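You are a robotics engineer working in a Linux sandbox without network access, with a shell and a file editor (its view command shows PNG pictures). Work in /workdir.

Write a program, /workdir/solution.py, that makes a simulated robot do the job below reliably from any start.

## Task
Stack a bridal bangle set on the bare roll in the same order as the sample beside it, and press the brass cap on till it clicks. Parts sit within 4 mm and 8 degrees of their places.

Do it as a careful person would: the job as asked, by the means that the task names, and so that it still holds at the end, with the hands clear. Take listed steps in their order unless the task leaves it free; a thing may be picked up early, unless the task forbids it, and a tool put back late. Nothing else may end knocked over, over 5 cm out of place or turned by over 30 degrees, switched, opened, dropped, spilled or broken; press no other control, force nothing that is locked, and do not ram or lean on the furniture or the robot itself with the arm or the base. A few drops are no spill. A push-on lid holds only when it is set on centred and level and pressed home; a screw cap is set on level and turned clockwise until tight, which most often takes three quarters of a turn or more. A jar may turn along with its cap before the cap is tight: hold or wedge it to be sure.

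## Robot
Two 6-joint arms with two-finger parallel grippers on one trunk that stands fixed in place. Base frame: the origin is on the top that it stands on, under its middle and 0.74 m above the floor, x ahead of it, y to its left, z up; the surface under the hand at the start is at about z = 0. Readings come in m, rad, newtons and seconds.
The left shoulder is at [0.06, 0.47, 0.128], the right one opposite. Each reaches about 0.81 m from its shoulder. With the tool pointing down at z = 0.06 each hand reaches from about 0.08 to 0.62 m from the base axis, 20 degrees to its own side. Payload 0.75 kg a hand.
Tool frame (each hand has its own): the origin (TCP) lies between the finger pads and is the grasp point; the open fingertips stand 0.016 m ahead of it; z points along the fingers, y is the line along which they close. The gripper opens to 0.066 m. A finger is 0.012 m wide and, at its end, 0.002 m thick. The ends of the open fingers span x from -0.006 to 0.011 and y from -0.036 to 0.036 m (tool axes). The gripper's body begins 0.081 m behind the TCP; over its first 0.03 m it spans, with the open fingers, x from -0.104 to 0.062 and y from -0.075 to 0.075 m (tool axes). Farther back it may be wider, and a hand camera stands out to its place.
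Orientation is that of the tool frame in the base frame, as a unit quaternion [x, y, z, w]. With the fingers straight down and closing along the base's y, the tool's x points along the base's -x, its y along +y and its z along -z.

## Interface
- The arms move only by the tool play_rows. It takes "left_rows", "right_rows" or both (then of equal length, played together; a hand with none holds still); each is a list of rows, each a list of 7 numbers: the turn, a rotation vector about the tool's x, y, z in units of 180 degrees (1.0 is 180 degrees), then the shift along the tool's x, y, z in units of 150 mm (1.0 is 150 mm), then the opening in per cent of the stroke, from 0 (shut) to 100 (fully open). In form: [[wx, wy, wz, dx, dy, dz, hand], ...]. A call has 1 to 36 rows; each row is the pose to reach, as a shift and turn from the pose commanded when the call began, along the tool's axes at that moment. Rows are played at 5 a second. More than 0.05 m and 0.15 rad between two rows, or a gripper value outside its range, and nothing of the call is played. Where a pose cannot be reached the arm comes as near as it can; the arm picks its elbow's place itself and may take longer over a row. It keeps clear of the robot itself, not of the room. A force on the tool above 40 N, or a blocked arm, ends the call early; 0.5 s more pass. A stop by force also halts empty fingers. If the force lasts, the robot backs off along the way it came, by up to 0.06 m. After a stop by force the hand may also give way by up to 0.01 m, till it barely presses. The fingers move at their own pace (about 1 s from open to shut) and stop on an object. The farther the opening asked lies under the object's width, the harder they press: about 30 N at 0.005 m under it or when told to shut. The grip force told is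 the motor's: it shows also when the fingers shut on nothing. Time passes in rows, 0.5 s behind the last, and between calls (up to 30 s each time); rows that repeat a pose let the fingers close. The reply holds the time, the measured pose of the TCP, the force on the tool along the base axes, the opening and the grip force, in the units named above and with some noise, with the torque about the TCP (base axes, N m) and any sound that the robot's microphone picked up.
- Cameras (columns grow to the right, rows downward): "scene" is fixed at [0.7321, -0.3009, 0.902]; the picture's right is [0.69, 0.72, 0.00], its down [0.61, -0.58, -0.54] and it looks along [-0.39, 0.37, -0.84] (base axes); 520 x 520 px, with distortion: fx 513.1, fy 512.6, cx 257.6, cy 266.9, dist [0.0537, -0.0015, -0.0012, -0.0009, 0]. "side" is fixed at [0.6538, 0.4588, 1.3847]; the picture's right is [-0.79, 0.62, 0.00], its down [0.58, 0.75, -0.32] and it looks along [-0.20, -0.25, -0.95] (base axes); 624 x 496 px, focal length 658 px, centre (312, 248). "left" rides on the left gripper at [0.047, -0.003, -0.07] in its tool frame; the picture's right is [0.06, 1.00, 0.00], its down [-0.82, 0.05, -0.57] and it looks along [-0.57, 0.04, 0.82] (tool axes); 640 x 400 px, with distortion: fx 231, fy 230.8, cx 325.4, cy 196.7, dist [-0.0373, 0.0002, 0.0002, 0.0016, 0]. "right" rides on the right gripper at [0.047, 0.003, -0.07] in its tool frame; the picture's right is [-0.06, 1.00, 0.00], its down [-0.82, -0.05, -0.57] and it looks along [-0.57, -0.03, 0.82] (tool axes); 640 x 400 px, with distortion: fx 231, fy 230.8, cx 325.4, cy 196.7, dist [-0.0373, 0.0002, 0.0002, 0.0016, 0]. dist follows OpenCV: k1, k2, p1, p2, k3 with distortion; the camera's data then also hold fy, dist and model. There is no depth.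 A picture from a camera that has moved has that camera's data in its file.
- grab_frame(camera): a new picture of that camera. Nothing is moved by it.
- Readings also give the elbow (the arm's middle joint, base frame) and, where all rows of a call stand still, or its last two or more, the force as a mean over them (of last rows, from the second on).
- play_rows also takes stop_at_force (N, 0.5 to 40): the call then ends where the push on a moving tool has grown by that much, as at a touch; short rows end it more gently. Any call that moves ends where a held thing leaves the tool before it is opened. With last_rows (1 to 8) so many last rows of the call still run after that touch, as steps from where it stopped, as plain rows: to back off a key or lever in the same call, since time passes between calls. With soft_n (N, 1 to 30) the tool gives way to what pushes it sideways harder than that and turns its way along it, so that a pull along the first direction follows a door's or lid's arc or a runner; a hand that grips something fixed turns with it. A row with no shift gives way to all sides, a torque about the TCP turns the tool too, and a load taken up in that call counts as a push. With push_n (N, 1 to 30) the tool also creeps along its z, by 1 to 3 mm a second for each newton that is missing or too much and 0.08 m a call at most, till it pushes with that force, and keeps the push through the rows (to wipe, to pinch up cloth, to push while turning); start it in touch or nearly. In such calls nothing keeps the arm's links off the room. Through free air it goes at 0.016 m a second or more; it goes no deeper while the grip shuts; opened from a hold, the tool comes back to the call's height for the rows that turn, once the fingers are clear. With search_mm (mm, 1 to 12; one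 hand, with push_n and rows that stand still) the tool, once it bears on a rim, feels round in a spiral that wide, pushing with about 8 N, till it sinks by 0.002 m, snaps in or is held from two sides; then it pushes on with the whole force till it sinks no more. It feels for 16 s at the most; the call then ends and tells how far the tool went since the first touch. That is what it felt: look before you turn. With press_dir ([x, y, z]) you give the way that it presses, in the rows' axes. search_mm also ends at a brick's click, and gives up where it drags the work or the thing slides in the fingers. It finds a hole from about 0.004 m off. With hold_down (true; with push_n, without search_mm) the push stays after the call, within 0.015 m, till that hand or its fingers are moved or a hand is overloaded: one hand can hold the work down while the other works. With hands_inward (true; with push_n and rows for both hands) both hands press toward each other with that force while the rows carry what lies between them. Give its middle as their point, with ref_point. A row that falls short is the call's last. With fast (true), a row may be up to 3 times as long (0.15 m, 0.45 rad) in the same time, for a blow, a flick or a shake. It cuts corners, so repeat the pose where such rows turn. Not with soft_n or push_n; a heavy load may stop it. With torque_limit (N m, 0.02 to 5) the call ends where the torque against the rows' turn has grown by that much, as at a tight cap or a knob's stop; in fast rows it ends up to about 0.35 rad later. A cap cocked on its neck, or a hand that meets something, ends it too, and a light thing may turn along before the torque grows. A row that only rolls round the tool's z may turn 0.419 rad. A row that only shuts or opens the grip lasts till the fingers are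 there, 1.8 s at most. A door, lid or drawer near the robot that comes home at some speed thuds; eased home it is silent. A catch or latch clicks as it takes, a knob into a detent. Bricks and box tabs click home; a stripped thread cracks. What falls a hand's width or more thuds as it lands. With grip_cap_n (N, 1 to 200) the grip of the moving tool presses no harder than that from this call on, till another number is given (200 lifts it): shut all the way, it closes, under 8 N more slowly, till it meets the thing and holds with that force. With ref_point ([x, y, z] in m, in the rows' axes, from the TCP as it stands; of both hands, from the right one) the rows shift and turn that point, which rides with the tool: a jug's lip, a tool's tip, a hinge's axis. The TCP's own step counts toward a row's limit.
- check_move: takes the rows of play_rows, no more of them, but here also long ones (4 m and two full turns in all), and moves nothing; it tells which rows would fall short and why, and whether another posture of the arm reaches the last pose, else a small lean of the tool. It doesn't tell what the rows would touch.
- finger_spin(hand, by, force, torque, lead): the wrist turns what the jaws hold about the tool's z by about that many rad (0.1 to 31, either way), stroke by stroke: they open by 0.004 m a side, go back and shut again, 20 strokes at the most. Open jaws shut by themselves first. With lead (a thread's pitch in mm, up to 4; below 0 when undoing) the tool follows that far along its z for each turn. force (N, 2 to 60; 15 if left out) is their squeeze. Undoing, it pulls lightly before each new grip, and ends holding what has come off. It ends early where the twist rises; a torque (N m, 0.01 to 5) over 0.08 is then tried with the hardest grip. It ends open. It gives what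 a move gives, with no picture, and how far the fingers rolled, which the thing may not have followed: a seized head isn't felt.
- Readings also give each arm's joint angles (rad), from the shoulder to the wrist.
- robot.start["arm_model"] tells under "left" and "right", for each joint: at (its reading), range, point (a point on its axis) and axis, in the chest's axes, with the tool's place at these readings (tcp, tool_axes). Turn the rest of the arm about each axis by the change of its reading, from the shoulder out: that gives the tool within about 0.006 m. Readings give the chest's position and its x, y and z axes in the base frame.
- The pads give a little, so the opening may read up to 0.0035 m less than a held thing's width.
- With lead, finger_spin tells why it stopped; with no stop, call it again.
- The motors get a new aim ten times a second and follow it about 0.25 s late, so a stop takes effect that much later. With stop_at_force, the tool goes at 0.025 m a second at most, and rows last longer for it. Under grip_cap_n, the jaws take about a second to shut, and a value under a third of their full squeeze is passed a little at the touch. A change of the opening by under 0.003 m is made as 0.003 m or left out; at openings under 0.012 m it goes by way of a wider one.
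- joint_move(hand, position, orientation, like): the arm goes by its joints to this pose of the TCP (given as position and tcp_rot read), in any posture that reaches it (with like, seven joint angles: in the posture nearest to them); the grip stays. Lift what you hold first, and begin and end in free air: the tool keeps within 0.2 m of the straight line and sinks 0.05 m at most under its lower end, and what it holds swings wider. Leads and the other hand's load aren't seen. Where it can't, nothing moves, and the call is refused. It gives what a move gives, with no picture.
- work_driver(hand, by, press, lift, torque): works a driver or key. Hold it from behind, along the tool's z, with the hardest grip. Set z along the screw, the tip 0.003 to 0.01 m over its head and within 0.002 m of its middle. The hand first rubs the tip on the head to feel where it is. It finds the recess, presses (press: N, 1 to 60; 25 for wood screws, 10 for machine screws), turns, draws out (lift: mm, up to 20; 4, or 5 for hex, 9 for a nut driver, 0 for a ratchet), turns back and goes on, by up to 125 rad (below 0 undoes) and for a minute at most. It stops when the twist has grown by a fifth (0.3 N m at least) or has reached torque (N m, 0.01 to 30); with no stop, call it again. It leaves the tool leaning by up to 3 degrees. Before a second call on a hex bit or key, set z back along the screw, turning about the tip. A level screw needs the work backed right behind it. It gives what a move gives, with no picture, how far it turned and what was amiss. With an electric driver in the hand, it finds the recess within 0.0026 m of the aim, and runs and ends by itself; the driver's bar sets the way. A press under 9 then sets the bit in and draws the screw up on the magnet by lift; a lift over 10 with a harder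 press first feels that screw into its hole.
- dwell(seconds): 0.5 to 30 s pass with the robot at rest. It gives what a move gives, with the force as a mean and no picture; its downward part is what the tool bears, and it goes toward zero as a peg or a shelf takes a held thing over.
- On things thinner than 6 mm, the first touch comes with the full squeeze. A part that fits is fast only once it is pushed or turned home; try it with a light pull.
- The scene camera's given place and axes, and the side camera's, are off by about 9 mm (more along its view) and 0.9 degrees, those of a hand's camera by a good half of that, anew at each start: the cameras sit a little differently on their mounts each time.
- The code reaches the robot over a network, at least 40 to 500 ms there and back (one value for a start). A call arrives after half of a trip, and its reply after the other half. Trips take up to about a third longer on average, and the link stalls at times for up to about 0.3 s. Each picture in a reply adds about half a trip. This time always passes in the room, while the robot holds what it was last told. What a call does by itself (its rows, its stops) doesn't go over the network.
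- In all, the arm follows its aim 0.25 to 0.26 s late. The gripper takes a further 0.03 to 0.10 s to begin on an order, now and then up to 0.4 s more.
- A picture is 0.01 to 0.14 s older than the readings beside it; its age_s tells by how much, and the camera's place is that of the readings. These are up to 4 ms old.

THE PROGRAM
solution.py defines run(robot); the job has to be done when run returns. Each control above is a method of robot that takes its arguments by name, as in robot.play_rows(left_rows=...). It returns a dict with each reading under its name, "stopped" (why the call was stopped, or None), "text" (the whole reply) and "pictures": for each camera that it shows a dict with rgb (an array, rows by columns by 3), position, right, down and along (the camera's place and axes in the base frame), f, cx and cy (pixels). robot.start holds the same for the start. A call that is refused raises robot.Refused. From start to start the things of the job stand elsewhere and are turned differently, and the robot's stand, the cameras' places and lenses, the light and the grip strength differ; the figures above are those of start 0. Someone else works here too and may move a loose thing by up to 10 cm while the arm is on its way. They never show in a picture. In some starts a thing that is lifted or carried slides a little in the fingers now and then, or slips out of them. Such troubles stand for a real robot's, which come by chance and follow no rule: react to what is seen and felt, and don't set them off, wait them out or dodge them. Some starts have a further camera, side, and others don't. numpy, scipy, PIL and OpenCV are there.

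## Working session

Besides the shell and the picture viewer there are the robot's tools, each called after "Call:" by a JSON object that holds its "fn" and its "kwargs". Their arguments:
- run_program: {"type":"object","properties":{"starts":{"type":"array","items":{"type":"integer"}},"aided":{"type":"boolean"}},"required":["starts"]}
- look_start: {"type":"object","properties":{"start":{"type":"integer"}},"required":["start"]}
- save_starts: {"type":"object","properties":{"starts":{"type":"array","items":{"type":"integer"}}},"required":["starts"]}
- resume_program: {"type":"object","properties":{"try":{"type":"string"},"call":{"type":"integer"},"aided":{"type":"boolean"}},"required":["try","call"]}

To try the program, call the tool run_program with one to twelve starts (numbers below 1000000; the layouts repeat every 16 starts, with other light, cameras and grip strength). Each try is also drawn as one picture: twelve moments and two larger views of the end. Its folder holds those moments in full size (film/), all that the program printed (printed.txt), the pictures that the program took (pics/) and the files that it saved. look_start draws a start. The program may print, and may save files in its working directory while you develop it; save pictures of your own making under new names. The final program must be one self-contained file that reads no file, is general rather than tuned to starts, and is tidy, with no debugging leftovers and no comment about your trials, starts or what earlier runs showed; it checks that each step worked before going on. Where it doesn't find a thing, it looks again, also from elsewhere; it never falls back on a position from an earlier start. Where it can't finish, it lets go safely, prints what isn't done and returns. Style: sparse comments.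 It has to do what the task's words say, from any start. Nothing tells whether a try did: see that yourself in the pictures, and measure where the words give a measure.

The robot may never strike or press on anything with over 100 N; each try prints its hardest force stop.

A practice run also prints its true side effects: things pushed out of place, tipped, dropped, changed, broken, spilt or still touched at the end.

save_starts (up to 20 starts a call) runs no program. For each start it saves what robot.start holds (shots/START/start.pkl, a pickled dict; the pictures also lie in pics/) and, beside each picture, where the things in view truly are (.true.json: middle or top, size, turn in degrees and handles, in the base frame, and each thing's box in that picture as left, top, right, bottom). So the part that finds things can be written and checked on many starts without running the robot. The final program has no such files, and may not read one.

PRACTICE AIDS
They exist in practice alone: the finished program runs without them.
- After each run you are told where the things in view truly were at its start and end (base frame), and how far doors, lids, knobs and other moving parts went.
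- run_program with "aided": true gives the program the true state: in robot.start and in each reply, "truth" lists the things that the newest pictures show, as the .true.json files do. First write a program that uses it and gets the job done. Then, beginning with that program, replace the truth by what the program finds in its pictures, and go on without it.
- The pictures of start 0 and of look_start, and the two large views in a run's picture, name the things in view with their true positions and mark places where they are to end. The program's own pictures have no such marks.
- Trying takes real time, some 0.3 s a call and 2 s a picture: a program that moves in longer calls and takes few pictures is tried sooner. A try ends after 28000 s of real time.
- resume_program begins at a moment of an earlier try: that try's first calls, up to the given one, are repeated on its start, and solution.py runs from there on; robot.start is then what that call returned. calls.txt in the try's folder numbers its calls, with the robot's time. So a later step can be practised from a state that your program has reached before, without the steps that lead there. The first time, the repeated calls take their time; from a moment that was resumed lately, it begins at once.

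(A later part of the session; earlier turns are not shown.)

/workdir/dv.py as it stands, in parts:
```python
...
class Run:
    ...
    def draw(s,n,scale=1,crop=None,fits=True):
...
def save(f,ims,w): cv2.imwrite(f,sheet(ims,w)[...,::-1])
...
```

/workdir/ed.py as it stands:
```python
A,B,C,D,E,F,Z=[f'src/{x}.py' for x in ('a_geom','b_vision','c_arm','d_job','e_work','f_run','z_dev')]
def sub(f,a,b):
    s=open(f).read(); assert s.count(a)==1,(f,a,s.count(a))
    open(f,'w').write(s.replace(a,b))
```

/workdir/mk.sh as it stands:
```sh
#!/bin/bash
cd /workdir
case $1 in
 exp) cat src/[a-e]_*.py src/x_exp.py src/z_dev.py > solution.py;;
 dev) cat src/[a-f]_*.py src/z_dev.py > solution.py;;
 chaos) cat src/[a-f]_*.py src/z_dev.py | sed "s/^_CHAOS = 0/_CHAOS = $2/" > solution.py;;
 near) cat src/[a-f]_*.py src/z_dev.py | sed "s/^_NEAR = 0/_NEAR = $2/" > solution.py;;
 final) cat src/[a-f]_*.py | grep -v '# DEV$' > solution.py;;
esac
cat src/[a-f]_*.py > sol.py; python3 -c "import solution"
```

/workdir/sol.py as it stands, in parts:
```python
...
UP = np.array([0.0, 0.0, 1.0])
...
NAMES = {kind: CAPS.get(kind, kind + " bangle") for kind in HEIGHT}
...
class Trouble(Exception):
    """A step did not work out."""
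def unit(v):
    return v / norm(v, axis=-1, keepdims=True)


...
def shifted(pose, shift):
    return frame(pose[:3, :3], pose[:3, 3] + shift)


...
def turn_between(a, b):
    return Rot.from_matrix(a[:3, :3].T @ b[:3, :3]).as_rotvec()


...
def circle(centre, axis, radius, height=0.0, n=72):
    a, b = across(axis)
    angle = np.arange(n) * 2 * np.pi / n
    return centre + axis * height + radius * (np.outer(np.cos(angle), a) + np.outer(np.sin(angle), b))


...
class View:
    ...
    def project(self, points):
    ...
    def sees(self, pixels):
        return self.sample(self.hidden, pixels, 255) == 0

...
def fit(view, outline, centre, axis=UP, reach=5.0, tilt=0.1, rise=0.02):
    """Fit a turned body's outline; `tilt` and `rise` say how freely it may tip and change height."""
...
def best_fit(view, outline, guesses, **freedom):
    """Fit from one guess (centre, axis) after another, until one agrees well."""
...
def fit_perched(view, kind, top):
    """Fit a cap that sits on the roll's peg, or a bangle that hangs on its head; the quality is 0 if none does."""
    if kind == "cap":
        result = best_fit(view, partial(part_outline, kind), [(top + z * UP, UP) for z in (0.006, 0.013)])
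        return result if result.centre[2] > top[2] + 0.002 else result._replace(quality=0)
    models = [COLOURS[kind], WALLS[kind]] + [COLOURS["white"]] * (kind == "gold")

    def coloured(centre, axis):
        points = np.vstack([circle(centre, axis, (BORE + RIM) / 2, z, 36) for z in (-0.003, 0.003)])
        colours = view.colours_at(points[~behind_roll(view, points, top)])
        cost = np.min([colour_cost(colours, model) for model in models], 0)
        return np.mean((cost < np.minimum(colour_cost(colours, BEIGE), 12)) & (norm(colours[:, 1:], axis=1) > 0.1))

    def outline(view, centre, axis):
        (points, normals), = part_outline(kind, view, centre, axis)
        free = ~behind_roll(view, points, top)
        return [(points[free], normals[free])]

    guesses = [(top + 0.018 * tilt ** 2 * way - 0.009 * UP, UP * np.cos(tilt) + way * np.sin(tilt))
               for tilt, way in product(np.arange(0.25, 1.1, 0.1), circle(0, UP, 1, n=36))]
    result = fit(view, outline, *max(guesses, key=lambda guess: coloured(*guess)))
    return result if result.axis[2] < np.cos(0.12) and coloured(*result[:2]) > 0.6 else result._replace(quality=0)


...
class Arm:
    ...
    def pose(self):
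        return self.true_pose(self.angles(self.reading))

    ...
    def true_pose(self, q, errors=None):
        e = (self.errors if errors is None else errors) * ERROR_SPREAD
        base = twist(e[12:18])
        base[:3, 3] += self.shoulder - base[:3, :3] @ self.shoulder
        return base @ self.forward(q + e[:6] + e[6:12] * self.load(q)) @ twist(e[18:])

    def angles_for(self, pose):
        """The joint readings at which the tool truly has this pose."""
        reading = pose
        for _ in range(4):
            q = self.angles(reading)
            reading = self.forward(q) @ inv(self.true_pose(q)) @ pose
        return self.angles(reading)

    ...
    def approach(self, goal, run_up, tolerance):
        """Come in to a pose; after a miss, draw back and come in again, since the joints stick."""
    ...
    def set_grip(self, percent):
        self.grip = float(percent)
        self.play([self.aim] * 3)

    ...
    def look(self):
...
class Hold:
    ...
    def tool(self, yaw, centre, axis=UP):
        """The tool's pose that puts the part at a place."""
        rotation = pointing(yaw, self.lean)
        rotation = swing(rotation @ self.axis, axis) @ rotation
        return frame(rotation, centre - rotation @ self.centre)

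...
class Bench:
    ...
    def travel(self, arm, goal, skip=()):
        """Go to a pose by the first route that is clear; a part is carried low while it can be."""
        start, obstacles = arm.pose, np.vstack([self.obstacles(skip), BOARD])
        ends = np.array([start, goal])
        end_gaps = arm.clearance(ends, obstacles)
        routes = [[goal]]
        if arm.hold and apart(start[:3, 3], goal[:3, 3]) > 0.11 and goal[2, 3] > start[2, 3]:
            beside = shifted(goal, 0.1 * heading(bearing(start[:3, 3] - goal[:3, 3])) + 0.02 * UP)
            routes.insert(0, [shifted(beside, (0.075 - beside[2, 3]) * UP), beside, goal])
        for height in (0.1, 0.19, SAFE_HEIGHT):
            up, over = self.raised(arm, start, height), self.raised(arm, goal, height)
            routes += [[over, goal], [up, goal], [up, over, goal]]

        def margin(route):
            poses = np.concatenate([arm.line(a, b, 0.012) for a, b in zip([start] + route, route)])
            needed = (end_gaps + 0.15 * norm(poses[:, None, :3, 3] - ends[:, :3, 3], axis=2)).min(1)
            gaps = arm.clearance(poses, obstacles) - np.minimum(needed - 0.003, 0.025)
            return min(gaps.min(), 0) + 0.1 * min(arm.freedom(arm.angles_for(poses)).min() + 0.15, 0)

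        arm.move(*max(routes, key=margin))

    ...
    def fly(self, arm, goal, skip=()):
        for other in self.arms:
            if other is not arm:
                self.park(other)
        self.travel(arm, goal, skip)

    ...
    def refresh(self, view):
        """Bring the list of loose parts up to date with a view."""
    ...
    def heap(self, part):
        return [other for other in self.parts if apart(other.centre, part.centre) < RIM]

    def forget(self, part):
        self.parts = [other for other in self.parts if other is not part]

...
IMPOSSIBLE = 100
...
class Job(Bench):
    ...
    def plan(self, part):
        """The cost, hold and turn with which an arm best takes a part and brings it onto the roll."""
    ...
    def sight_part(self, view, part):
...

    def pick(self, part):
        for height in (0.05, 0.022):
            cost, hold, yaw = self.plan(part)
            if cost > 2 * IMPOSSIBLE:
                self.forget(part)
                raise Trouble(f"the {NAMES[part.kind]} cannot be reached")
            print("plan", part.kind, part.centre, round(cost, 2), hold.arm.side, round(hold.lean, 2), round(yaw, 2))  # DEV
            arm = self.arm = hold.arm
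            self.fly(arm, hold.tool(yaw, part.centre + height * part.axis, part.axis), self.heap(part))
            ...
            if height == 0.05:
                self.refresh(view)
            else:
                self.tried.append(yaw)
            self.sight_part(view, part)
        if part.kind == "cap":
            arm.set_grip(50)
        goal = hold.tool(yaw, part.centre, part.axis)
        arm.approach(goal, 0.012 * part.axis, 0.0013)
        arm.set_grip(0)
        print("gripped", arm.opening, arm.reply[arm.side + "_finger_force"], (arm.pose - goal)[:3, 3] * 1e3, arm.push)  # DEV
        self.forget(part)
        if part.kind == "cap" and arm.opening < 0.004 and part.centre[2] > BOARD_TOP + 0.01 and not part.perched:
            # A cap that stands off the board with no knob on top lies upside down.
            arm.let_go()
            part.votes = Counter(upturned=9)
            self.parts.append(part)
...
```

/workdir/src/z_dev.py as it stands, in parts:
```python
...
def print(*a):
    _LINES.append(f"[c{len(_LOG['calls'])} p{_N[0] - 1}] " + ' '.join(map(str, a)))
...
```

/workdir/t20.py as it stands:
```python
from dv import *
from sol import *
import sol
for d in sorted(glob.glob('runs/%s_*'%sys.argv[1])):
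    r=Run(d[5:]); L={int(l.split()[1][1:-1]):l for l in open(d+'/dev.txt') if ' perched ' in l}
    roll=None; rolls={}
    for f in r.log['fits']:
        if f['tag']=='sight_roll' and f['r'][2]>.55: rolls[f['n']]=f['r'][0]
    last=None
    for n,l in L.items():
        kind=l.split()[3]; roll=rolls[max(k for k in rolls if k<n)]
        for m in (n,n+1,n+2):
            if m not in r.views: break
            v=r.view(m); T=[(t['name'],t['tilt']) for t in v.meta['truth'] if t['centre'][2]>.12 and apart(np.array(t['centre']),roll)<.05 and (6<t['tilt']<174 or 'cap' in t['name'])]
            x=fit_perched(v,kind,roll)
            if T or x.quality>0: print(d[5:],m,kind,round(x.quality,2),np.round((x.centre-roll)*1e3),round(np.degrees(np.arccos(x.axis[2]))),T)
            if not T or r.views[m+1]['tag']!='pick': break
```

Call:
{"fn": "run_program", "kwargs": {"starts": [40,41,43,44,45,46], "aided": true}}

```text
start 40: the program ran to its end; ended at 476 s after 185 calls; force stops 0; side effects: none; picture: runs/015_start40/film.png
truly, at the start (base frame, m): bare bangle roll middle [0.315, 0.063, 0.078], turned 87.0 degrees; beaded gold bangle middle [0.253, -0.065, 0.015], turned 87.0 degrees; red bangle middle [0.533, 0.364, 0.012], turned -93.0 degrees; carved white bangle middle [0.46, -0.337, 0.014], turned -166.0 degrees; red bangle middle [0.363, 0.19, 0.013], turned 87.0 degrees; green bangle middle [0.351, -0.069, 0.013], turned 87.0 degrees; studded black bangle middle [0.514, 0.112, 0.014], turned -31.0 degrees; studded black bangle middle [0.261, -0.148, 0.014], turned 69.0 degrees; green bangle middle [0.386, 0.286, 0.013], turned 100.0 degrees; red bangle middle [0.347, -0.167, 0.013], turned 87.0 degrees; carved white bangle middle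 [0.372, 0.386, 0.014], turned 87.0 degrees; red bangle middle [0.445, -0.172, 0.013], turned 87.0 degrees; beaded gold bangle middle [0.498, 0.282, 0.015], turned 164.0 degrees; brass roll cap middle [0.421, 0.099, 0.021], turned -114.0 degrees; sample bangle set middle [0.248, 0.226, 0.085], turned 87.0 degrees; purple work board middle [0.345, 0.061, 0.005], turned 87.0 degrees
truly, at the end (base frame, m): bare bangle roll middle [0.315, 0.063, 0.078], turned 87.0 degrees; beaded gold bangle middle [0.253, -0.065, 0.015], turned 87.0 degrees; red bangle middle [0.533, 0.364, 0.012], turned -93.0 degrees; carved white bangle middle [0.46, -0.337, 0.014], turned -166.0 degrees; red bangle middle [0.363, 0.19, 0.013], turned 87.0 degrees; green bangle middle [0.351, -0.069, 0.013], turned 87.0 degrees; studded black bangle middle [0.514, 0.112, 0.014], turned -31.0 degrees; studded black bangle middle [0.261, -0.148, 0.014], turned 69.0 degrees; green bangle middle [0.386, 0.286, 0.013], turned 100.0 degrees; red bangle middle [0.347, -0.167, 0.013], turned 87.0 degrees; carved white bangle middle [0.372, 0.386, 0.014], turned 87.0 degrees; red bangle middle [0.445, -0.172, 0.013], turned 87.0 degrees; beaded gold bangle middle [0.498, 0.282, 0.015], turned 164.0 degrees; brass roll cap middle [0.273, 0.151, 0.022], turned 144.0 degrees; boxed cuff middle [0.235, -0.645, 0.034], turned 180.0 degrees; blue bangle middle [0.342, -0.265, 0.013], turned 87.0 degrees
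[c68 p28] CHAOS cap [-0.4354  6.3715 26.9742]
[c69 p28] Trying again: chaos.
[c82 p33] Trying again: the brass cap cannot be reached.
[c95 p38] Trying again: the brass cap cannot be reached.
[c108 p43] Trying again: the brass cap cannot be reached.
[c121 p48] Trying again: the brass cap cannot be reached.
[c134 p53] Trying again: the brass cap cannot be reached.
[c147 p58] Trying again: the brass cap cannot be reached.
[c160 p63] Trying again: the brass cap cannot be reached.
[c173 p68] Trying again: the brass cap cannot be reached.
[c183 p72] Not done: too many attempts failed. Still to go on the roll: all bangles, brass cap.
[c185 p72] real 318 cpu 49

start 41: the program ran to its end; ended at 938 s after 414 calls; force stops 0; side effects: none; picture: runs/015_start41/film.png
truly, at the start (base frame, m): bare bangle roll middle [0.32, 0.073, 0.078], turned 90.0 degrees; beaded gold bangle middle [0.252, -0.074, 0.015], turned -173.0 degrees; red bangle middle [0.47, 0.449, 0.013], turned 163.0 degrees; carved white bangle middle [0.509, -0.277, 0.014], turned -86.0 degrees; red bangle middle [0.363, 0.203, 0.013], turned 90.0 degrees; green bangle middle [0.361, -0.057, 0.013], turned 90.0 degrees; studded black bangle middle [0.515, 0.155, 0.014], turned 169.0 degrees; studded black bangle middle [0.242, -0.219, 0.014], turned -77.0 degrees; green bangle middle [0.353, 0.323, 0.013], turned -77.0 degrees; red bangle middle [0.387, -0.172, 0.013], turned -163.0 degrees; carved white bangle middle [0.369, 0.417, 0.014], turned 155.0 degrees; red bangle middle [0.503, -0.168, 0.013], turned 133.0 degrees; beaded gold bangle middle [0.482, 0.3, 0.015], turned 126.0 degrees; brass roll cap middle [0.42, 0.119, 0.021], turned 64.0 degrees; sample bangle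 set middle [0.246, 0.234, 0.085], turned 90.0 degrees; purple work board middle [0.35, 0.073, 0.005], turned 90.0 degrees
truly, at the end (base frame, m): bare bangle roll middle [0.32, 0.073, 0.078], turned 90.0 degrees; beaded gold bangle middle [0.252, -0.074, 0.015], turned -173.0 degrees; red bangle middle [0.47, 0.449, 0.013], turned 163.0 degrees; carved white bangle middle [0.509, -0.277, 0.014], turned -86.0 degrees; red bangle middle [0.363, 0.203, 0.013], turned 90.0 degrees; green bangle middle [0.361, -0.057, 0.013], turned 90.0 degrees; studded black bangle middle [0.515, 0.155, 0.014], turned 169.0 degrees; studded black bangle middle [0.242, -0.219, 0.014], turned -77.0 degrees; green bangle middle [0.353, 0.323, 0.013], turned -77.0 degrees; red bangle middle [0.387, -0.172, 0.013], turned -163.0 degrees; carved white bangle middle [0.369, 0.417, 0.014], turned 155.0 degrees; red bangle middle [0.503, -0.168, 0.013], turned 133.0 degrees; beaded gold bangle middle [0.482, 0.3, 0.015], turned 126.0 degrees; brass roll cap middle [0.321, 0.087, 0.154], turned 98.0 degrees; boxed cuff middle [0.235, -0.645, 0.034], turned 180.0 degrees; blue bangle middle [0.359, -0.253, 0.013], turned 90.0 degrees
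[c69 p28] CHAOS cap [-10.7624  -8.3311  29.0341]
[c70 p28] Trying again: chaos.
[c103 p38] Trying again: the upturned cap needs another hold to go on the roll.
[c135 p48] CHAOS cap [-0.4411  3.1503 28.4052]
[c136 p48] Trying again: chaos.
[c229 p92] Trying again: the brass cap is not where it was.
[c322 p136] Trying again: the brass cap is not where it was.
[c413 p179] Not done: no loose brass cap is to be seen. Still to go on the roll: all bangles, brass cap.
[c414 p179] real 632 cpu 97

start 43: the program ran to its end; ended at 708 s after 316 calls; force stops 0; side effects: none; picture: runs/015_start43/film.png
truly, at the start (base frame, m): bare bangle roll middle [0.323, 0.066, 0.078], turned 91.0 degrees; beaded gold bangle middle [0.262, -0.034, 0.015], turned -14.0 degrees; red bangle middle [0.389, 0.489, 0.013], turned -101.0 degrees; carved white bangle middle [0.508, -0.318, 0.014], turned -141.0 degrees; red bangle middle [0.363, 0.196, 0.013], turned 91.0 degrees; green bangle middle [0.366, -0.064, 0.013], turned 91.0 degrees; studded black bangle middle [0.472, 0.24, 0.014], turned -180.0 degrees; studded black bangle middle [0.27, -0.163, 0.014], turned 91.0 degrees; green bangle middle [0.362, 0.294, 0.013], turned 91.0 degrees; red bangle middle [0.368, -0.162, 0.013], turned 91.0 degrees; carved white bangle middle [0.361, 0.392, 0.014], turned 91.0 degrees; red bangle middle [0.475, -0.16, 0.013], turned 82.0 degrees; beaded gold bangle middle [0.515, 0.33, 0.015], turned -19.0 degrees; brass roll cap middle [0.429, 0.066, 0.021], turned -158.0 degrees; sample bangle set middle [0.246, 0.225, 0.085], turned 91.0 degrees; purple work board middle [0.353, 0.066, 0.005], turned 91.0 degrees
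truly, at the end (base frame, m): bare bangle roll middle [0.323, 0.066, 0.078], turned 91.0 degrees; beaded gold bangle middle [0.262, -0.034, 0.015], turned -14.0 degrees; red bangle middle [0.389, 0.489, 0.013], turned -101.0 degrees; carved white bangle middle [0.508, -0.318, 0.014], turned -141.0 degrees; red bangle middle [0.363, 0.196, 0.013], turned 91.0 degrees; green bangle middle [0.366, -0.064, 0.013], turned 91.0 degrees; studded black bangle middle [0.472, 0.24, 0.014], turned -180.0 degrees; studded black bangle middle [0.27, -0.163, 0.014], turned 91.0 degrees; green bangle middle [0.36, 0.292, 0.013], turned 92.0 degrees; red bangle middle [0.368, -0.162, 0.013], turned 91.0 degrees; carved white bangle middle [0.363, 0.427, 0.014], turned 128.0 degrees; red bangle middle [0.475, -0.16, 0.013], turned 82.0 degrees; beaded gold bangle middle [0.514, 0.33, 0.015], turned -19.0 degrees; brass roll cap middle [0.423, 0.025, 0.022], turned 165.0 degrees; boxed cuff middle [0.235, -0.645, 0.034], turned 180.0 degrees; blue bangle middle [0.369, -0.26, 0.013], turned 91.0 degrees
[c69 p28] CHAOS cap [ 3.4972 25.248  27.6327]
[c70 p28] Trying again: chaos.
[c123 p52] Trying again: the brass cap is not where it was.
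[c149 p61] Trying again: the upturned cap is not where it was.
[c181 p71] Trying again: the upturned cap does not sit in the fingers.
[c223 p80] Trying again: the left hand did not get to its place.
[c315 p123] Not done: no loose brass cap is to be seen. Still to go on the roll: all bangles, brass cap.
[c316 p123] real 470 cpu 68

start 44: the program ran to its end; ended at 365 s after 163 calls; force stops 0; side effects: none; picture: runs/015_start44/film.png
truly, at the start (base frame, m): bare bangle roll middle [0.338, 0.101, 0.078], turned -156.0 degrees; beaded gold bangle middle [0.271, -0.02, 0.015], turned 165.0 degrees; red bangle middle [0.44, 0.403, 0.013], turned -163.0 degrees; carved white bangle middle [0.437, -0.289, 0.014], turned 88.0 degrees; red bangle middle [0.357, 0.223, 0.013], turned 89.0 degrees; green bangle middle [0.353, -0.037, 0.013], turned 89.0 degrees; studded black bangle middle [0.518, 0.222, 0.014], turned -60.0 degrees; studded black bangle middle [0.218, -0.188, 0.014], turned -115.0 degrees; green bangle middle [0.359, 0.321, 0.013], turned 89.0 degrees; red bangle middle [0.351, -0.135, 0.013], turned 89.0 degrees; carved white bangle middle [0.361, 0.419, 0.014], turned 89.0 degrees; red bangle middle [0.477, -0.15, 0.013], turned -14.0 degrees; beaded gold bangle middle [0.457, 0.319, 0.015], turned 89.0 degrees; brass roll cap middle [0.476, 0.086, 0.021], turned -67.0 degrees; sample bangle set middle [0.241, 0.255, 0.085], turned 89.0 degrees; blue bangle middle [0.349, -0.233, 0.013], turned 89.0 degrees
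truly, at the end (base frame, m): bare bangle roll middle [0.338, 0.101, 0.078], turned -156.0 degrees; beaded gold bangle middle [0.259, -0.035, 0.015], turned 164.0 degrees; red bangle middle [0.44, 0.403, 0.013], turned -163.0 degrees; carved white bangle middle [0.437, -0.289, 0.014], turned 88.0 degrees; red bangle middle [0.357, 0.223, 0.013], turned 89.0 degrees; green bangle middle [0.353, -0.037, 0.013], turned 89.0 degrees; studded black bangle middle [0.518, 0.222, 0.013], turned -59.0 degrees; studded black bangle middle [0.218, -0.188, 0.014], turned -115.0 degrees; green bangle middle [0.359, 0.321, 0.013], turned 89.0 degrees; red bangle middle [0.351, -0.135, 0.013], turned 89.0 degrees; carved white bangle middle [0.361, 0.419, 0.014], turned 89.0 degrees; red bangle middle [0.477, -0.15, 0.013], turned -14.0 degrees; beaded gold bangle middle [0.457, 0.319, 0.015], turned 89.0 degrees; brass roll cap middle [0.338, 0.101, 0.15], turned -89.0 degrees; boxed cuff middle [0.235, -0.645, 0.034], turned 180.0 degrees; sample bangle set middle [0.241, 0.255, 0.085], turned 89.0 degrees
[c68 p28] CHAOS cap [-12.4581 -20.6678  27.5423]
[c69 p28] Trying again: chaos.
[c97 p38] CHAOS cap [22.4432 -4.8975 29.5914]
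[c98 p38] Trying again: chaos.
[c125 p48] CHAOS cap [13.2589 17.8933 30.875 ]
[c126 p48] Trying again: chaos.
[c162 p59] Done: the bangles match the sample, and the cap clicked home.
[c163 p59] real 280 cpu 34

start 45: the program ran to its end; ended at 1068 s after 467 calls; force stops 1, the hardest at 40 N; side effects: none; picture: runs/015_start45/film.png
truly, at the start (base frame, m): bare bangle roll middle [0.312, 0.097, 0.078], turned 67.0 degrees; beaded gold bangle middle [0.257, -0.011, 0.015], turned 87.0 degrees; red bangle middle [0.501, 0.482, 0.013], turned 48.0 degrees; carved white bangle middle [0.515, -0.205, 0.011], turned -169.0 degrees; red bangle middle [0.361, 0.236, 0.013], turned 174.0 degrees; green bangle middle [0.358, -0.03, 0.013], turned 175.0 degrees; studded black bangle middle [0.453, 0.194, 0.014], turned -45.0 degrees; studded black bangle middle [0.275, -0.091, 0.014], turned -178.0 degrees; green bangle middle [0.372, 0.342, 0.013], turned 87.0 degrees; red bangle middle [0.35, -0.113, 0.013], turned 87.0 degrees; carved white bangle middle [0.351, 0.475, 0.014], turned 118.0 degrees; red bangle middle [0.515, -0.102, 0.012], turned -84.0 degrees; beaded gold bangle middle [0.527, 0.344, 0.015], turned -103.0 degrees; brass roll cap middle [0.521, 0.091, 0.02], turned -84.0 degrees; sample bangle set middle [0.252, 0.28, 0.085], turned 87.0 degrees; blue bangle middle [0.345, -0.211, 0.013], turned 87.0 degrees
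truly, at the end (base frame, m): bare bangle roll middle [0.312, 0.095, 0.078], turned 65.0 degrees; beaded gold bangle middle [0.256, -0.011, 0.015], turned 87.0 degrees; red bangle middle [0.501, 0.482, 0.013], turned 48.0 degrees; carved white bangle middle [0.515, -0.205, 0.011], turned -169.0 degrees; red bangle middle [0.361, 0.236, 0.013], turned 174.0 degrees; green bangle middle [0.358, -0.03, 0.013], turned 175.0 degrees; studded black bangle middle [0.453, 0.194, 0.014], turned -45.0 degrees; studded black bangle middle [0.275, -0.091, 0.014], turned -178.0 degrees; green bangle middle [0.372, 0.342, 0.013], turned 87.0 degrees; red bangle middle [0.35, -0.114, 0.013], turned 87.0 degrees; carved white bangle middle [0.351, 0.475, 0.014], turned 118.0 degrees; red bangle middle [0.515, -0.103, 0.011], turned -84.0 degrees; beaded gold bangle middle [0.527, 0.344, 0.015], turned -103.0 degrees; brass roll cap middle [0.312, 0.095, 0.15], turned 5.0 degrees; sample bangle set middle [0.252, 0.28, 0.085], turned 87.0 degrees; boxed cuff middle [0.235, -0.645, 0.034], turned 180.0 degrees
[c68 p28] CHAOS cap [15.4697  2.627  31.2085]
[c69 p28] Trying again: chaos.
[c96 p38] CHAOS cap [  8.7343 -10.0901  24.9902]
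[c97 p38] Trying again: chaos.
[c128 p48] Trying again: the upturned cap needs another hold to go on the roll.
[c169 p57] Trying again: the fingers missed the upturned cap.
[c205 p66] Trying again: the left arm stopped in row 17 (left hand): the force on the tool passed its limit at 40 N (the readings are from after the stop); the 
[c326 p113] Trying again: the left hand did not get to its place.
[c395 p141] Trying again: the upturned cap needs another hold to go on the roll.
[c427 p151] CHAOS cap [ 1.1113 -0.0206 34.3755]
[c428 p151] Trying again: chaos.
[c466 p162] Done: the bangles match the sample, and the cap clicked home.
[c467 p162] real 754 cpu 85

start 46: the program ran to its end; ended at 405 s after 190 calls; force stops 0; side effects: bs cap on the floor; picture: runs/015_start46/film.png
truly, at the start (base frame, m): bare bangle roll middle [0.317, 0.083, 0.078], turned 90.0 degrees; beaded gold bangle middle [0.26, -0.073, 0.015], turned 50.0 degrees; red bangle middle [0.462, 0.438, 0.013], turned 120.0 degrees; carved white bangle middle [0.496, -0.254, 0.014], turned -63.0 degrees; red bangle middle [0.359, 0.213, 0.013], turned 90.0 degrees; green bangle middle [0.362, -0.022, 0.013], turned 173.0 degrees; studded black bangle middle [0.455, 0.17, 0.014], turned 85.0 degrees; studded black bangle middle [0.241, -0.186, 0.014], turned 15.0 degrees; green bangle middle [0.359, 0.311, 0.013], turned 90.0 degrees; red bangle middle [0.39, -0.15, 0.013], turned -169.0 degrees; carved white bangle middle [0.359, 0.409, 0.014], turned 90.0 degrees; red bangle middle [0.501, -0.16, 0.013], turned 93.0 degrees; beaded gold bangle middle [0.498, 0.325, 0.015], turned -49.0 degrees; brass roll cap middle [0.503, 0.068, 0.021], turned 118.0 degrees;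 sample bangle set middle [0.242, 0.243, 0.085], turned 90.0 degrees; purple work board middle [0.347, 0.083, 0.005], turned 90.0 degrees
truly, at the end (base frame, m): bare bangle roll middle [0.317, 0.083, 0.078], turned 90.0 degrees; beaded gold bangle middle [0.26, -0.073, 0.015], turned 50.0 degrees; red bangle middle [0.462, 0.438, 0.013], turned 120.0 degrees; carved white bangle middle [0.496, -0.254, 0.014], turned -63.0 degrees; red bangle middle [0.337, 0.234, 0.013], turned 102.0 degrees; green bangle middle [0.362, -0.022, 0.013], turned 173.0 degrees; studded black bangle middle [0.455, 0.17, 0.014], turned 85.0 degrees; studded black bangle middle [0.241, -0.186, 0.014], turned 15.0 degrees; green bangle middle [0.359, 0.311, 0.013], turned 90.0 degrees; red bangle middle [0.39, -0.15, 0.013], turned -169.0 degrees; carved white bangle middle [0.359, 0.409, 0.014], turned 90.0 degrees; red bangle middle [0.501, -0.16, 0.013], turned 93.0 degrees; beaded gold bangle middle [0.498, 0.325, 0.015], turned -49.0 degrees; brass roll cap middle [1.405, 0.288, -0.728], turned 69.0 degrees; boxed cuff middle [0.235, -0.545, 0.034], turned 180.0 degrees; boxed cuff middle [0.235, -0.64, 0.034], turned 180.0 degrees
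[c69 p28] CHAOS cap [10.3586 12.9701 26.0653]
[c70 p28] Trying again: chaos.
[c97 p38] CHAOS cap [13.4822 -7.4727 26.4572]
[c98 p38] Trying again: chaos.
[c189 p81] Not done: no loose brass cap is to be seen. Still to go on the roll: all bangles, brass cap.
[c190 p81] real 302 cpu 47
```

```bash
cd /workdir && for s in 41 43 45; do echo == $s; sed -n '/CHAOS/,$p' runs/015_start$s/dev.txt | grep -vE "\] (roll|stack|stand|press|new (red|gold|white|green|black))" | cut -c1-175 | head -58; done
```

```text
== 41
[c69 p28] CHAOS cap [-10.7624  -8.3311  29.0341]
[c70 p28] NOTE play_rows None ['heard: thud']
[c70 p28] Trying again: chaos.
[c77 p31] new cap [0.2445 0.012  0.0157] 1.0 0.18 <brass roll cap err [-0.5 -3.  -6.3] tilt 147>
[c83 p33] perched cap [  2.9851  -4.4281 -25.0794] [0.0129 0.2039 0.9789] 0 1.0 []
[c83 p33] plan cap [0.2445 0.012  0.0157] 0.39 right 0.48 1.2
[c86 p34] sight cap [ 0.0018  1.9263 12.0117] [0.2445 0.0139 0.0277] [-0.1001  0.535   0.8389] 0.98 1.0
[c86 p34] plan cap [0.2445 0.0139 0.0277] 0.53 right 0.56 0.81
[c88 p35] sight cap [-0.5566  0.0124  0.0886] [0.244  0.0139 0.0278] [-0.0955  0.5324  0.8411] 0.99 1.0
[c91 p35] gripped 0.0 25.4 [0.3397 0.2749 0.4408] -1.6
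[c92 p35] plan upturned [0.244  0.0139 0.0278] 105.63 left -1.22 -2.19
[c96 p36] sight upturned [-0.1286  0.8843 -0.0625] [0.2439 0.0148 0.0278] [-0.0965  0.5366  0.8383] 0.99 1.0
[c96 p36] plan upturned [0.2439 0.0148 0.0278] 105.63 left -1.22 -2.19
[c98 p37] sight upturned [ 0.077   0.1668 -0.2101] [0.2439 0.015  0.0276] [-0.0969  0.5411  0.8354] 0.98 1.0
[c101 p37] gripped 0.0549 32.9 [0.8966 0.3301 0.4364] 1.1
[c103 p38] held upturned 0.0549 [-0.9961 -0.3422 -0.9225] [0.0131 0.1508 0.0358] 0.98 0.78
[c103 p38] Trying again: the upturned cap needs another hold to go on the roll.
[c121 p43] perched cap [ 1.8789 -1.3594  7.8281] [ 0.0288 -0.0178  0.9994] 0.22 1.0 []
[c121 p43] plan cap [0.4352 0.0407 0.0191] 0.29 left 0.24 -0.85
[c123 p44] sight cap [-0.4369  0.1468 -5.4824] [0.4348 0.0409 0.0136] [-0.006   0.0053  1.    ] 0.99 1.0
[c123 p44] plan cap [0.4348 0.0409 0.0136] 0.31 left 0.24 -0.85
[c125 p45] sight cap [-0.1217 -0.3328 -0.2813] [0.4347 0.0405 0.0133] [-0.0077  0.0093  0.9999] 0.97 1.0
[c128 p45] gripped 0.0166 32.8 [-0.6274  0.8187 -1.5524] 4.1
[c130 p46] held cap 0.0166 [-1.5826 -0.0776 -1.1151] [ 0.1291 -0.6701 -0.0316] 0.99 0.78
[c132 p47] held cap 0.0166 [-0.0118  0.0077  0.0668] [-0.0463  0.0971  0.011 ] 1.0 0.77
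[c134 p48] held cap 0.0166 [ 0.0063 -0.0051 -0.0373] [ 0.0561  0.0539 -0.013 ] 1.0 0.77
[c135 p48] CHAOS cap [-0.4411  3.1503 28.4052]
[c136 p48] Trying again: chaos.
[c149 p53] perched cap [2.1343 0.9351 4.0058] [-0.0564 -0.2361  0.9701] 0.32 1.0 [('brass roll cap', [0.0, 19.0, 16.0], 25)]
[c213 p84] new cap [0.3762 0.1881 0.0141] 0.75 0.06 <red bangle err [ 13.2 -14.9   1.1] tilt 0>
[c227 p91] plan cap [0.3762 0.1881 0.0141] 0.11 left 0.24 -0.53
[c229 p92] sight cap [ -4.7332   7.0723 -13.086 ] [0.3715 0.1952 0.001 ] [ 0.1727 -0.0081  0.9849] 0.57 1.0
[c229 p92] Trying again: the brass cap is not where it was.
[c242 p97] perched cap [-0.4063  1.2611  6.9797] [-0.0857 -0.3332  0.939 ] 0.28 1.0 [('brass roll cap', [0.0, 19.0, 16.0], 25)]
[c306 p128] new cap [0.4239 0.1771 0.0135] 0.75 0.05 <red bangle err [ 60.9 -25.9   0.5] tilt 0>
[c320 p135] plan cap [0.4239 0.1771 0.0135] 0.1 left 0.24 -0.48
[c322 p136] sight cap [-5.6038  1.6167  3.8841] [0.4183 0.1787 0.0174] [-0.0301  0.0224  0.9993] 0.11 1.0
[c322 p136] Trying again: the brass cap is not where it was.
[c335 p141] perched cap [0.9813 0.1574 4.1534] [-0.0817 -0.313   0.9462] 0.32 1.0 [('brass roll cap', [0.0, 18.0, 16.0], 25)]
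[c413 p179] Not done: no loose brass cap is to be seen. Still to go on the roll: all bangles, brass cap.
[c414 p179] real 632 cpu 97
== 43
[c69 p28] CHAOS cap [ 3.4972 25.248  27.6327]
[c70 p28] NOTE play_rows None ['heard: thud']
[c70 p28] Trying again: chaos.
[c83 p33] perched cap [  3.1224  -4.1339 -26.0529] [-0.0822  0.0844  0.993 ] 0 1.0 []
[c85 p34] new cap [0.3887 0.3494 0.0152] 1.0 0.14 <brass roll cap err [ 6.7 -2.6 -6.8] tilt 147>
[c120 p51] plan cap [0.3887 0.3494 0.0152] 0.49 left 0.24 -1.35
[c123 p52] sight cap [-5.9027  2.3454 14.158 ] [0.3828 0.3518 0.0294] [-0.1743 -0.3845  0.9065] 0.56 1.0
[c123 p52] Trying again: the brass cap is not where it was.
[c126 p53] new cap [0.3835 0.3458 0.0168] 0.77 0.19 <brass roll cap err [ 1.5 -6.2 -5.2] tilt 147>
[c136 p57] perched cap [  3.3199  -4.4837 -26.3425] [-0.0726  0.12    0.9901] 0 0.98 []
[c136 p57] plan cap [0.3835 0.3458 0.0168] 0.43 left 0.24 -1.37
[c138 p58] sight cap [-0.8642  1.5102 10.9374] [0.3827 0.3473 0.0277] [-0.1871 -0.5105  0.8393] 1.0 1.0
[c138 p58] plan cap [0.3827 0.3473 0.0277] 0.51 left 0.32 -1.56
[c140 p59] sight cap [-0.3361 -0.0014  0.609 ] [0.3823 0.3473 0.0283] [-0.185  -0.5102  0.8399] 0.98 1.0
[c143 p59] gripped 0.0 22.4 [-0.055  -0.1082 -0.6431] 2.9
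[c144 p59] plan upturned [0.3823 0.3473 0.0283] 105.91 left -1.22 0.64
[c147 p60] sight upturned [ 0.007  -0.0068  0.0266] [0.3838 0.3459 0.0287] [0.4164 0.029  0.9087] 0.92 1.0
[c147 p60] plan upturned [0.3838 0.3459 0.0287] 107.7 left -0.74 1.83
[c149 p61] sight upturned [ 2.4489  2.9056 -0.8761] [0.3862 0.3488 0.0278] [0.6062 0.6427 0.4684] 0.55 1.0
[c149 p61] Trying again: the upturned cap is not where it was.
[c153 p62] new cap [0.3833 0.3453 0.0171] 0.76 0.19 <brass roll cap err [ 1.3 -6.7 -4.9] tilt 147>
[c163 p66] perched cap [  3.4052  -4.5349 -26.9959] [-0.0699  0.145   0.987 ] 0 1.0 []
[c163 p66] plan cap [0.3833 0.3453 0.0171] 0.66 left 0.24 -1.17
[c165 p67] sight cap [-1.0704  1.9941 10.5732] [0.3822 0.3473 0.0277] [-0.1882 -0.5109  0.8388] 0.99 1.0
[c165 p67] plan cap [0.3822 0.3473 0.0277] 0.77 left 0.32 -1.56
[c167 p68] sight cap [ 0.1433 -0.2874  0.3813] [0.3824 0.347  0.0281] [-0.1867 -0.5094  0.8401] 0.99 1.0
[c170 p68] gripped 0.0 21.9 [-0.3209 -0.8682 -0.6631] 2.3
[c171 p68] plan upturned [0.3824 0.347  0.0281] 105.91 left -1.22 0.64
[c174 p69] sight upturned [ 0.0084 -0.013   0.0379] [0.3838 0.3457 0.0287] [0.4158 0.0284 0.909 ] 0.94 1.0
[c174 p69] plan upturned [0.3838 0.3457 0.0287] 107.97 left -0.74 -1.97
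[c177 p70] sight upturned [ 5.3536 -2.4937 -0.6459] [0.3892 0.3432 0.0281] [0.5927 0.3687 0.7161] 0.87 1.0
[c179 p70] gripped 0.0567 27.9 [-0.5202 -1.2613  0.0794] 5.4
[c181 p71] held upturned 0.0567 [-1.1532 -3.1631 -4.5903] [ 2.2671 -1.189   2.07  ] 0.47 0.76
[c181 p71] Trying again: the upturned cap does not sit in the fingers.
[c192 p73] new cap [0.4278 0.0226 0.0174] 0.75 0.24 <brass roll cap err [ 3.8 -2.4 -4.6] tilt 148>
[c200 p76] perched cap [ 2.4365  0.1496 -2.1822] [-0.2947 -0.1502  0.9437] 0 1.0 []
[c200 p76] plan cap [0.4278 0.0226 0.0174] 0.32 left 0.24 -0.88
[c202 p77] sight cap [-0.5271  2.8983 10.1922] [0.4273 0.0255 0.0276] [0.409  0.3307 0.8505] 1.0 1.0
[c202 p77] plan cap [0.4273 0.0255 0.0276] 0.18 left 0.24 -0.48
[c204 p78] sight cap [ 0.0681 -0.1068  0.4519] [0.4274 0.0254 0.0281] [0.4073 0.3357 0.8494] 0.99 1.0
[c207 p78] gripped 0.0 21.7 [ 0.2244  0.8737 -1.3704] 2.0
[c208 p78] plan upturned [0.4274 0.0254 0.0281] 108.76 left -0.58 -2.68
[c211 p79] sight upturned [-0.0191 -0.0135 -0.0646] [0.4281 0.0259 0.0279] [0.3128 0.2827 0.9068] 1.0 1.0
[c211 p79] plan upturned [0.4281 0.0259 0.0279] 108.92 left -0.42 1.12
[c212 p79] NOTE play_rows None ['left hand out of reach, approached as far as the arm can: row 21 (row 21: joint 6 at its end (1 is at the shoulder); short by 0.004 m and 0.08
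[c213 p79] NOTE play_rows None ['left hand out of reach, approached as far as the arm can: row 1 (row 1: joint 6 at its end (1 is at the shoulder); short by 0.005 m and 0.087 
[c215 p80] sight upturned [-0.0719 -1.0764 -0.3227] [0.428  0.0248 0.0276] [0.3962 0.3472 0.85  ] 0.98 0.98
[c216 p80] NOTE play_rows None ['left hand out of reach, approached as far as the arm can: row 2 (row 2: joint 6 at its end (1 is at the shoulder); short by 0.006 m and 0.087 
[c218 p80] NOTE play_rows None ['left hand out of reach, approached as far as the arm can: row 2 (row 2: joint 6 at its end (1 is at the shoulder); short by 0.006 m and 0.087 
[c220 p80] NOTE play_rows None ['left hand out of reach, approached as far as the arm can: row 2 (row 2: joint 6 at its end (1 is at the shoulder); short by 0.005 m and 0.087 
[c222 p80] NOTE play_rows None ['left hand out of reach, approached as far as the arm can: row 2 (row 2: joint 6 at its end (1 is at the shoulder); short by 0.006 m and 0.087 
[c223 p80] Trying again: the left hand did not get to its place.
[c237 p85] perched cap [ 1.0646 -4.6524  8.5509] [0.1083 0.262  0.959 ] 0.28 1.0 []
[c315 p123] Not done: no loose brass cap is to be seen. Still to go on the roll: all bangles, brass cap.
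[c316 p123] real 470 cpu 68
== 45
[c68 p28] CHAOS cap [15.4697  2.627  31.2085]
[c69 p28] NOTE play_rows None ['heard: thud']
[c69 p28] Trying again: chaos.
[c72 p29] new cap [0.4521 0.115  0.0139] 1.0 0.11 <brass roll cap err [-3.9 -1.  -7.1] tilt 0>
[c82 p33] perched cap [ 1.3365 -1.1885 -5.9921] [0.2612 0.1571 0.9524] 0 1.0 []
[c82 p33] plan cap [0.4521 0.115  0.0139] 0.05 left 0.24 -0.94
[c84 p34] sight cap [-0.0013  0.0016  0.0252] [0.4509 0.1164 0.0139] [-0.0061  0.0136  0.9999] 0.97 1.0
[c84 p34] plan cap [0.4509 0.1164 0.0139] 0.05 left 0.24 -0.94
[c86 p35] sight cap [ 0.0983 -0.0408  0.0491] [0.451  0.1164 0.0139] [-0.0028  0.0071  1.    ] 0.97 1.0
[c89 p35] gripped 0.0168 28.2 [ 0.1968  0.2737 -0.6099] 7.4
[c91 p36] held cap 0.0168 [-0.3841 -0.0682 -0.004 ] [ 0.1753 -0.3599 -0.0429] 0.97 0.78
[c93 p37] held cap 0.0168 [ 0.0305 -0.0307 -0.1125] [ 0.012   0.1334 -0.0024] 0.99 0.77
[c95 p38] held cap 0.0168 [ 0.0022  0.0013 -0.0168] [ 0.0353  0.0277 -0.0084] 0.98 0.77
[c96 p38] CHAOS cap [  8.7343 -10.0901  24.9902]
[c97 p38] NOTE play_rows None ['heard: thud']
[c97 p38] Trying again: chaos.
[c100 p39] new cap [0.371  0.0054 0.0157] 1.0 0.12 <brass roll cap err [-2.  -7.6 -5.3] tilt 180>
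[c110 p43] perched cap [ 4.1491 -2.6329 10.0039] [-0.135   0.1749  0.9753] 0.41 1.0 []
[c110 p43] plan cap [0.371  0.0054 0.0157] 0.56 right 0.48 0.99
[c113 p44] sight cap [-3.0422  5.652  10.8587] [0.3679 0.0111 0.0265] [-0.0036  0.0007  1.    ] 0.99 1.0
[c113 p44] plan cap [0.3679 0.0111 0.0265] 0.37 right 0.48 1.0
[c115 p45] sight cap [ 0.0351  0.1824 -0.1183] [0.3679 0.0113 0.0264] [-0.0059 -0.0014  1.    ] 0.99 1.0
[c118 p45] gripped 0.0 21.6 [ 0.5181 -1.0177 -0.8905] 2.2
[c119 p45] plan upturned [0.3679 0.0113 0.0264] 108.2 left -0.74 0.62
[c122 p46] sight upturned [-0.0056 -0.0087 -0.0819] [0.3683 0.0124 0.0289] [-0.0162 -0.0108  0.9998] 1.0 1.0
[c122 p46] plan upturned [0.3683 0.0124 0.0289] 108.16 left -0.74 0.62
[c124 p47] sight upturned [ 0.2185  0.2921 -0.211 ] [0.3686 0.0127 0.0287] [-0.0083  0.0025  1.    ] 1.0 1.0
[c126 p47] gripped 0.0557 27.8 [ 0.2034 -0.2316  0.8556] 7.5
[c128 p48] held upturned 0.0557 [-0.2761  0.1228  1.6172] [ 0.1746 -0.0858  0.1594] 1.0 0.78
[c128 p48] Trying again: the upturned cap needs another hold to go on the roll.
[c135 p49] new cap [0.4041 0.0571 0.0159] 0.74 0.16 <brass roll cap err [-5.9 -4.9 -6.1] tilt 147>
[c145 p53] perched cap [ 3.0501 -1.3492  7.3463] [ 0.0104 -0.0371  0.9993] 0.22 1.0 []
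[c145 p53] plan cap [0.4041 0.0571 0.0159] 0.32 left 0.24 -2.68
[c147 p54] sight cap [ 0.0062 -0.0106  0.0111] [0.4033 0.0597 0.0272] [-0.4348 -0.3241  0.8402] 0.98 1.0
[c147 p54] plan cap [0.4033 0.0597 0.0272] 0.91 right 0.48 3.0
[c152 p55] sight cap [-0.4434 -0.8042 -0.6543] [0.4028 0.0589 0.0266] [-0.4342 -0.3283  0.8389] 0.99 1.0
[c155 p55] gripped 0.0 21.1 [ 0.8721  0.2597 -0.3995] 2.1
[c156 p55] plan upturned [0.4028 0.0589 0.0266] 106.31 left -1.22 0.52
[c160 p56] sight upturned [ 0.0355  0.023  -0.0634] [0.4029 0.0591 0.0289] [ 0.4064 -0.0282  0.9133] 0.88 0.98
[c160 p56] plan upturned [0.4029 0.0591 0.0289] 108.45 left -0.58 1.32
[c162 p57] sight upturned [4.9376 0.902  1.8009] [0.4078 0.06   0.0307] [-0.3243 -0.2924  0.8996] 0.66 1.0
[c169 p57] gripped 0.032 28.2 [ 4.5672 -1.0001  6.5849] 15.7
[c169 p57] Trying again: the fingers missed the upturned cap.
[c170 p57] NOTE play_rows None ["left hand out of reach, approached as far as the arm can: row 1 (row 1: the arm can't take that pose from this posture; short by 0.0 m and 0.0
[c175 p58] new cap [0.414  0.0724 0.015 ] 1.0 0.16 <brass roll cap err [-6.  -0.6 -7. ] tilt 147>
[c186 p62] perched cap [  2.7685  -1.2181 -11.3683] [0.1361 0.3095 0.9411] 0 1.0 []
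[c186 p62] plan cap [0.414  0.0724 0.015 ] 0.26 left 0.24 -2.44
[c188 p63] sight cap [ 0.387   4.53   12.2633] [0.4144 0.077  0.0273] [-0.3399  0.4235  0.8397] 0.98 1.0
[c188 p63] plan cap [0.4144 0.077  0.0273] 107.63 left -0.26 -0.04
[c191 p64] sight cap [-2.1774 -0.2144  0.5252] [0.4122 0.0767 0.0278] [-0.3276  0.4521  0.8297] 1.0 1.0
[c196 p64] gripped 0.0 22.0 [ 0.6056 -0.1394  0.1104] 1.2
[c197 p64] plan upturned [0.4122 0.0767 0.0278] 106.77 right -1.22 -1.2
[c200 p65] sight upturned [ 0.0197 -0.0055 -0.0493] [0.4133 0.0756 0.0272] [ 0.0161 -0.2858  0.9582] 0.92 1.0
[c200 p65] plan upturned [0.4133 0.0756 0.0272] 107.27 left -0.9 0.96
[c203 p66] sight upturned [ 0.4638 -0.1539  0.9526] [0.4138 0.0754 0.0281] [-0.3399  0.4262  0.8383] 0.98 1.0
[c204 p66] NOTE play_rows stopped in row 17 (left hand): the force on the tool passed its limit at 40 N (the readings are from after the stop); the commanded pose is now the m
[c205 p66] NOTE joint_move None ['stops so far: 1, the hardest at 40 N']
[c205 p66] Trying again: the left arm stopped in row 17 (left hand): the force on the tool passed its limit at 40 N (the readings are from after the stop); the commanded pose 
```

```bash
cd /workdir && python3 - <<'EOF'
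from ed import *
s=open(E).read(); a=s.index('    def pick(self'); b=s.index('        arm.approach(goal, 0.012')
s=s[:a]+'''    def close_in(self, part):
        """Bring an open hand over a part until a close look confirms its place; return the hold and its pose."""
        for height in (0.05, 0.022, 0.022, 0.022):
            cost, hold, yaw = self.plan(part)
            if cost > 2 * IMPOSSIBLE:
                break
            print("plan", part.kind, part.centre, round(cost, 2), hold.arm.side, round(hold.lean, 2), round(yaw, 2))  # DEV
            self.arm, planned = hold.arm, hold.tool(yaw, part.centre, part.axis)
            self.fly(self.arm, shifted(planned, height * part.axis), self.heap(part))
            view = self.arm.look()
            if height == 0.05 and hold.lean > 0:
                self.refresh(view)
            self.sight_part(view, part)
            goal = hold.tool(yaw, part.centre, part.axis)
            if height < 0.05 and norm((goal - planned)[:3, 3]) < 0.006 and norm(turn_between(planned, goal)) < 0.15:
                self.tried.append(yaw)
                return hold, goal
        self.forget(part)
        raise Trouble(f"the {NAMES[part.kind]} cannot be reached")

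    def pick(self, part):
        hold, goal = self.close_in(part)
        arm = self.arm
        if part.kind == "cap":
            arm.set_grip(50)
'''+s[b:]
open(E,'w').write(s)
sub(D,'''            routes += [[over, goal], [up, goal], [up, over, goal]]
''','''            routes += [[over, goal], [up, goal], [up, over, goal]]
        # The wrist may have to roll the long way round.
        routes.append([up, arm.true_pose(arm.angles_for(np.array([up, over])).mean(0)), over, goal])
''')
sub(B,'''        result = best_fit(view, partial(part_outline, kind), [(top + z * UP, UP) for z in (0.006, 0.013)])
        return result if result.centre[2] > top[2] + 0.002 else result._replace(quality=0)
''','''        guesses = [(top + z * UP, UP) for z in (0.006, 0.013)]
        guesses += [(top + 0.01 * (way + UP), unit(UP + 0.4 * way)) for way in circle(0, UP, 1, n=8)]
        results = [fit(view, partial(part_outline, kind), *guess, reach=8.0) for guess in guesses]
        results = [r._replace(quality=r.quality * (r.centre[2] > top[2] + 0.003)) for r in results]
        return max(results, key=lambda result: result.quality)
''')
EOF
./mk.sh dev; python3 t20.py 015; python3 t20.py 014 | grep cap; python3 - <<'E'
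from dv import *
from sol import *
r=Run('015_start43'); ims=[]
for n in range(81,124):
    if n in r.views:
        v=r.view(n); c=np.array([[.428,.025,.028]]); p=v.project(c)
        if v.sees(p)[0] and norm(c-v.eye)<.4:
            x,y=p[0].astype(int); x=np.clip(x,60,580); y=np.clip(y,60,340)
            ims.append(r.draw(n,2,(x-60,y-60,x+60,y+60)))
save('v/o.png',ims,6)
E
```

```text
015_start40 33 cap 0.28 [-0. 10.  4.] 21 []
015_start40 38 cap 0.31 [ 3. -5.  4.] 7 []
015_start40 43 cap 0.3 [-1. 12.  8.] 19 []
015_start40 48 cap 0.3 [-0. 11.  7.] 21 []
015_start40 53 cap 0.28 [-0. 11.  6.] 20 []
015_start40 58 cap 0.32 [-0. 10.  6.] 20 []
015_start40 63 cap 0.25 [ 2. -3. 11.] 4 []
015_start40 68 cap 0.27 [ 2. -5.  3.] 4 []
015_start41 33 cap 0.23 [-12.   4.  12.] 26 []
015_start41 43 cap 0.28 [-1. 12. 10.] 25 []
015_start41 53 cap 0.98 [-0. 12. 10.] 25 [('brass roll cap', 25)]
015_start41 97 cap 0.98 [-0. 12.  9.] 25 [('brass roll cap', 25)]
015_start41 141 cap 0.99 [-0. 12. 10.] 25 [('brass roll cap', 25)]
015_start43 33 cap 0.24 [ 1. 10.  5.] 23 []
015_start43 57 cap 0.27 [-10.   7.   3.] 21 []
015_start43 66 cap 0.28 [1. 9. 4.] 22 []
015_start43 76 cap 0.29 [ 4. -7. 16.] 27 []
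015_start43 85 cap 0.28 [ 1. -5.  9.] 16 []
015_start44 33 cap 0.33 [ 5. -5.  4.] 14 []
015_start44 43 cap 0.33 [ 4. -1. 11.] 6 []
015_start44 53 cap 0.38 [ 3. -3.  7.] 7 []
015_start45 33 cap 0.31 [-11.   4.  11.] 27 []
015_start45 43 cap 0.41 [ 4. -3. 10.] 13 []
015_start45 53 cap 0.33 [-2. 12.  9.] 22 []
015_start45 62 cap 0.35 [ 5. -3. 10.] 13 []
015_start45 71 cap 0.31 [-12.   5.  13.] 27 []
015_start45 118 cap 0.32 [ 4. -2. 11.] 9 []
015_start45 146 cap 0.27 [ 4. -2. 11.] 10 []
015_start45 156 cap 0.99 [-0.  2.  9.] 0 [('brass roll cap', 0)]
015_start45 157 cap 0.99 [1. 3. 9.] 1 [('brass roll cap', 0)]
015_start45 158 cap 0.97 [1. 3. 8.] 1 [('brass roll cap', 0)]
015_start46 33 cap 0.2 [ 6. -7. 17.] 22 []
015_start46 43 cap 0.31 [-11.   4.  16.] 30 []
014_start35 160 cap 0.97 [-1. -0.  9.] 0 [('brass roll cap', 0)]
014_start35 161 cap 0.99 [-1. -0.  8.] 0 [('brass roll cap', 0)]
014_start35 162 cap 0.99 [-1. -0.  8.] 0 [('brass roll cap', 0)]
014_start36 126 cap 0.99 [-1.  1.  8.] 0 [('brass roll cap', 0)]
014_start36 127 cap 0.99 [-1.  1.  8.] 1 [('brass roll cap', 0)]
014_start36 128 cap 0.99 [-1.  0.  7.] 1 [('brass roll cap', 0)]
014_start36 136 cap 0.45 [-5.  1.  6.] 34 []
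014_start37 168 cap 0.18 [ -0. -10.  11.] 25 []
014_start37 183 cap 0.28 [ 0. -9.  6.] 29 []
014_start37 188 cap 0.24 [-0. -7.  5.] 33 []
014_start37 193 cap 0.16 [  1. -11.   5.] 28 []
014_start37 198 cap 0.25 [ 1. -9.  3.] 31 []
014_start39 141 cap 1.0 [-2. -0.  6.] 0 [('brass roll cap', 0)]
014_start39 142 cap 0.99 [-0. -1.  7.] 0 [('brass roll cap', 0)]
014_start39 143 cap 0.99 [ 0. -1.  7.] 0 [('brass roll cap', 0)]
```

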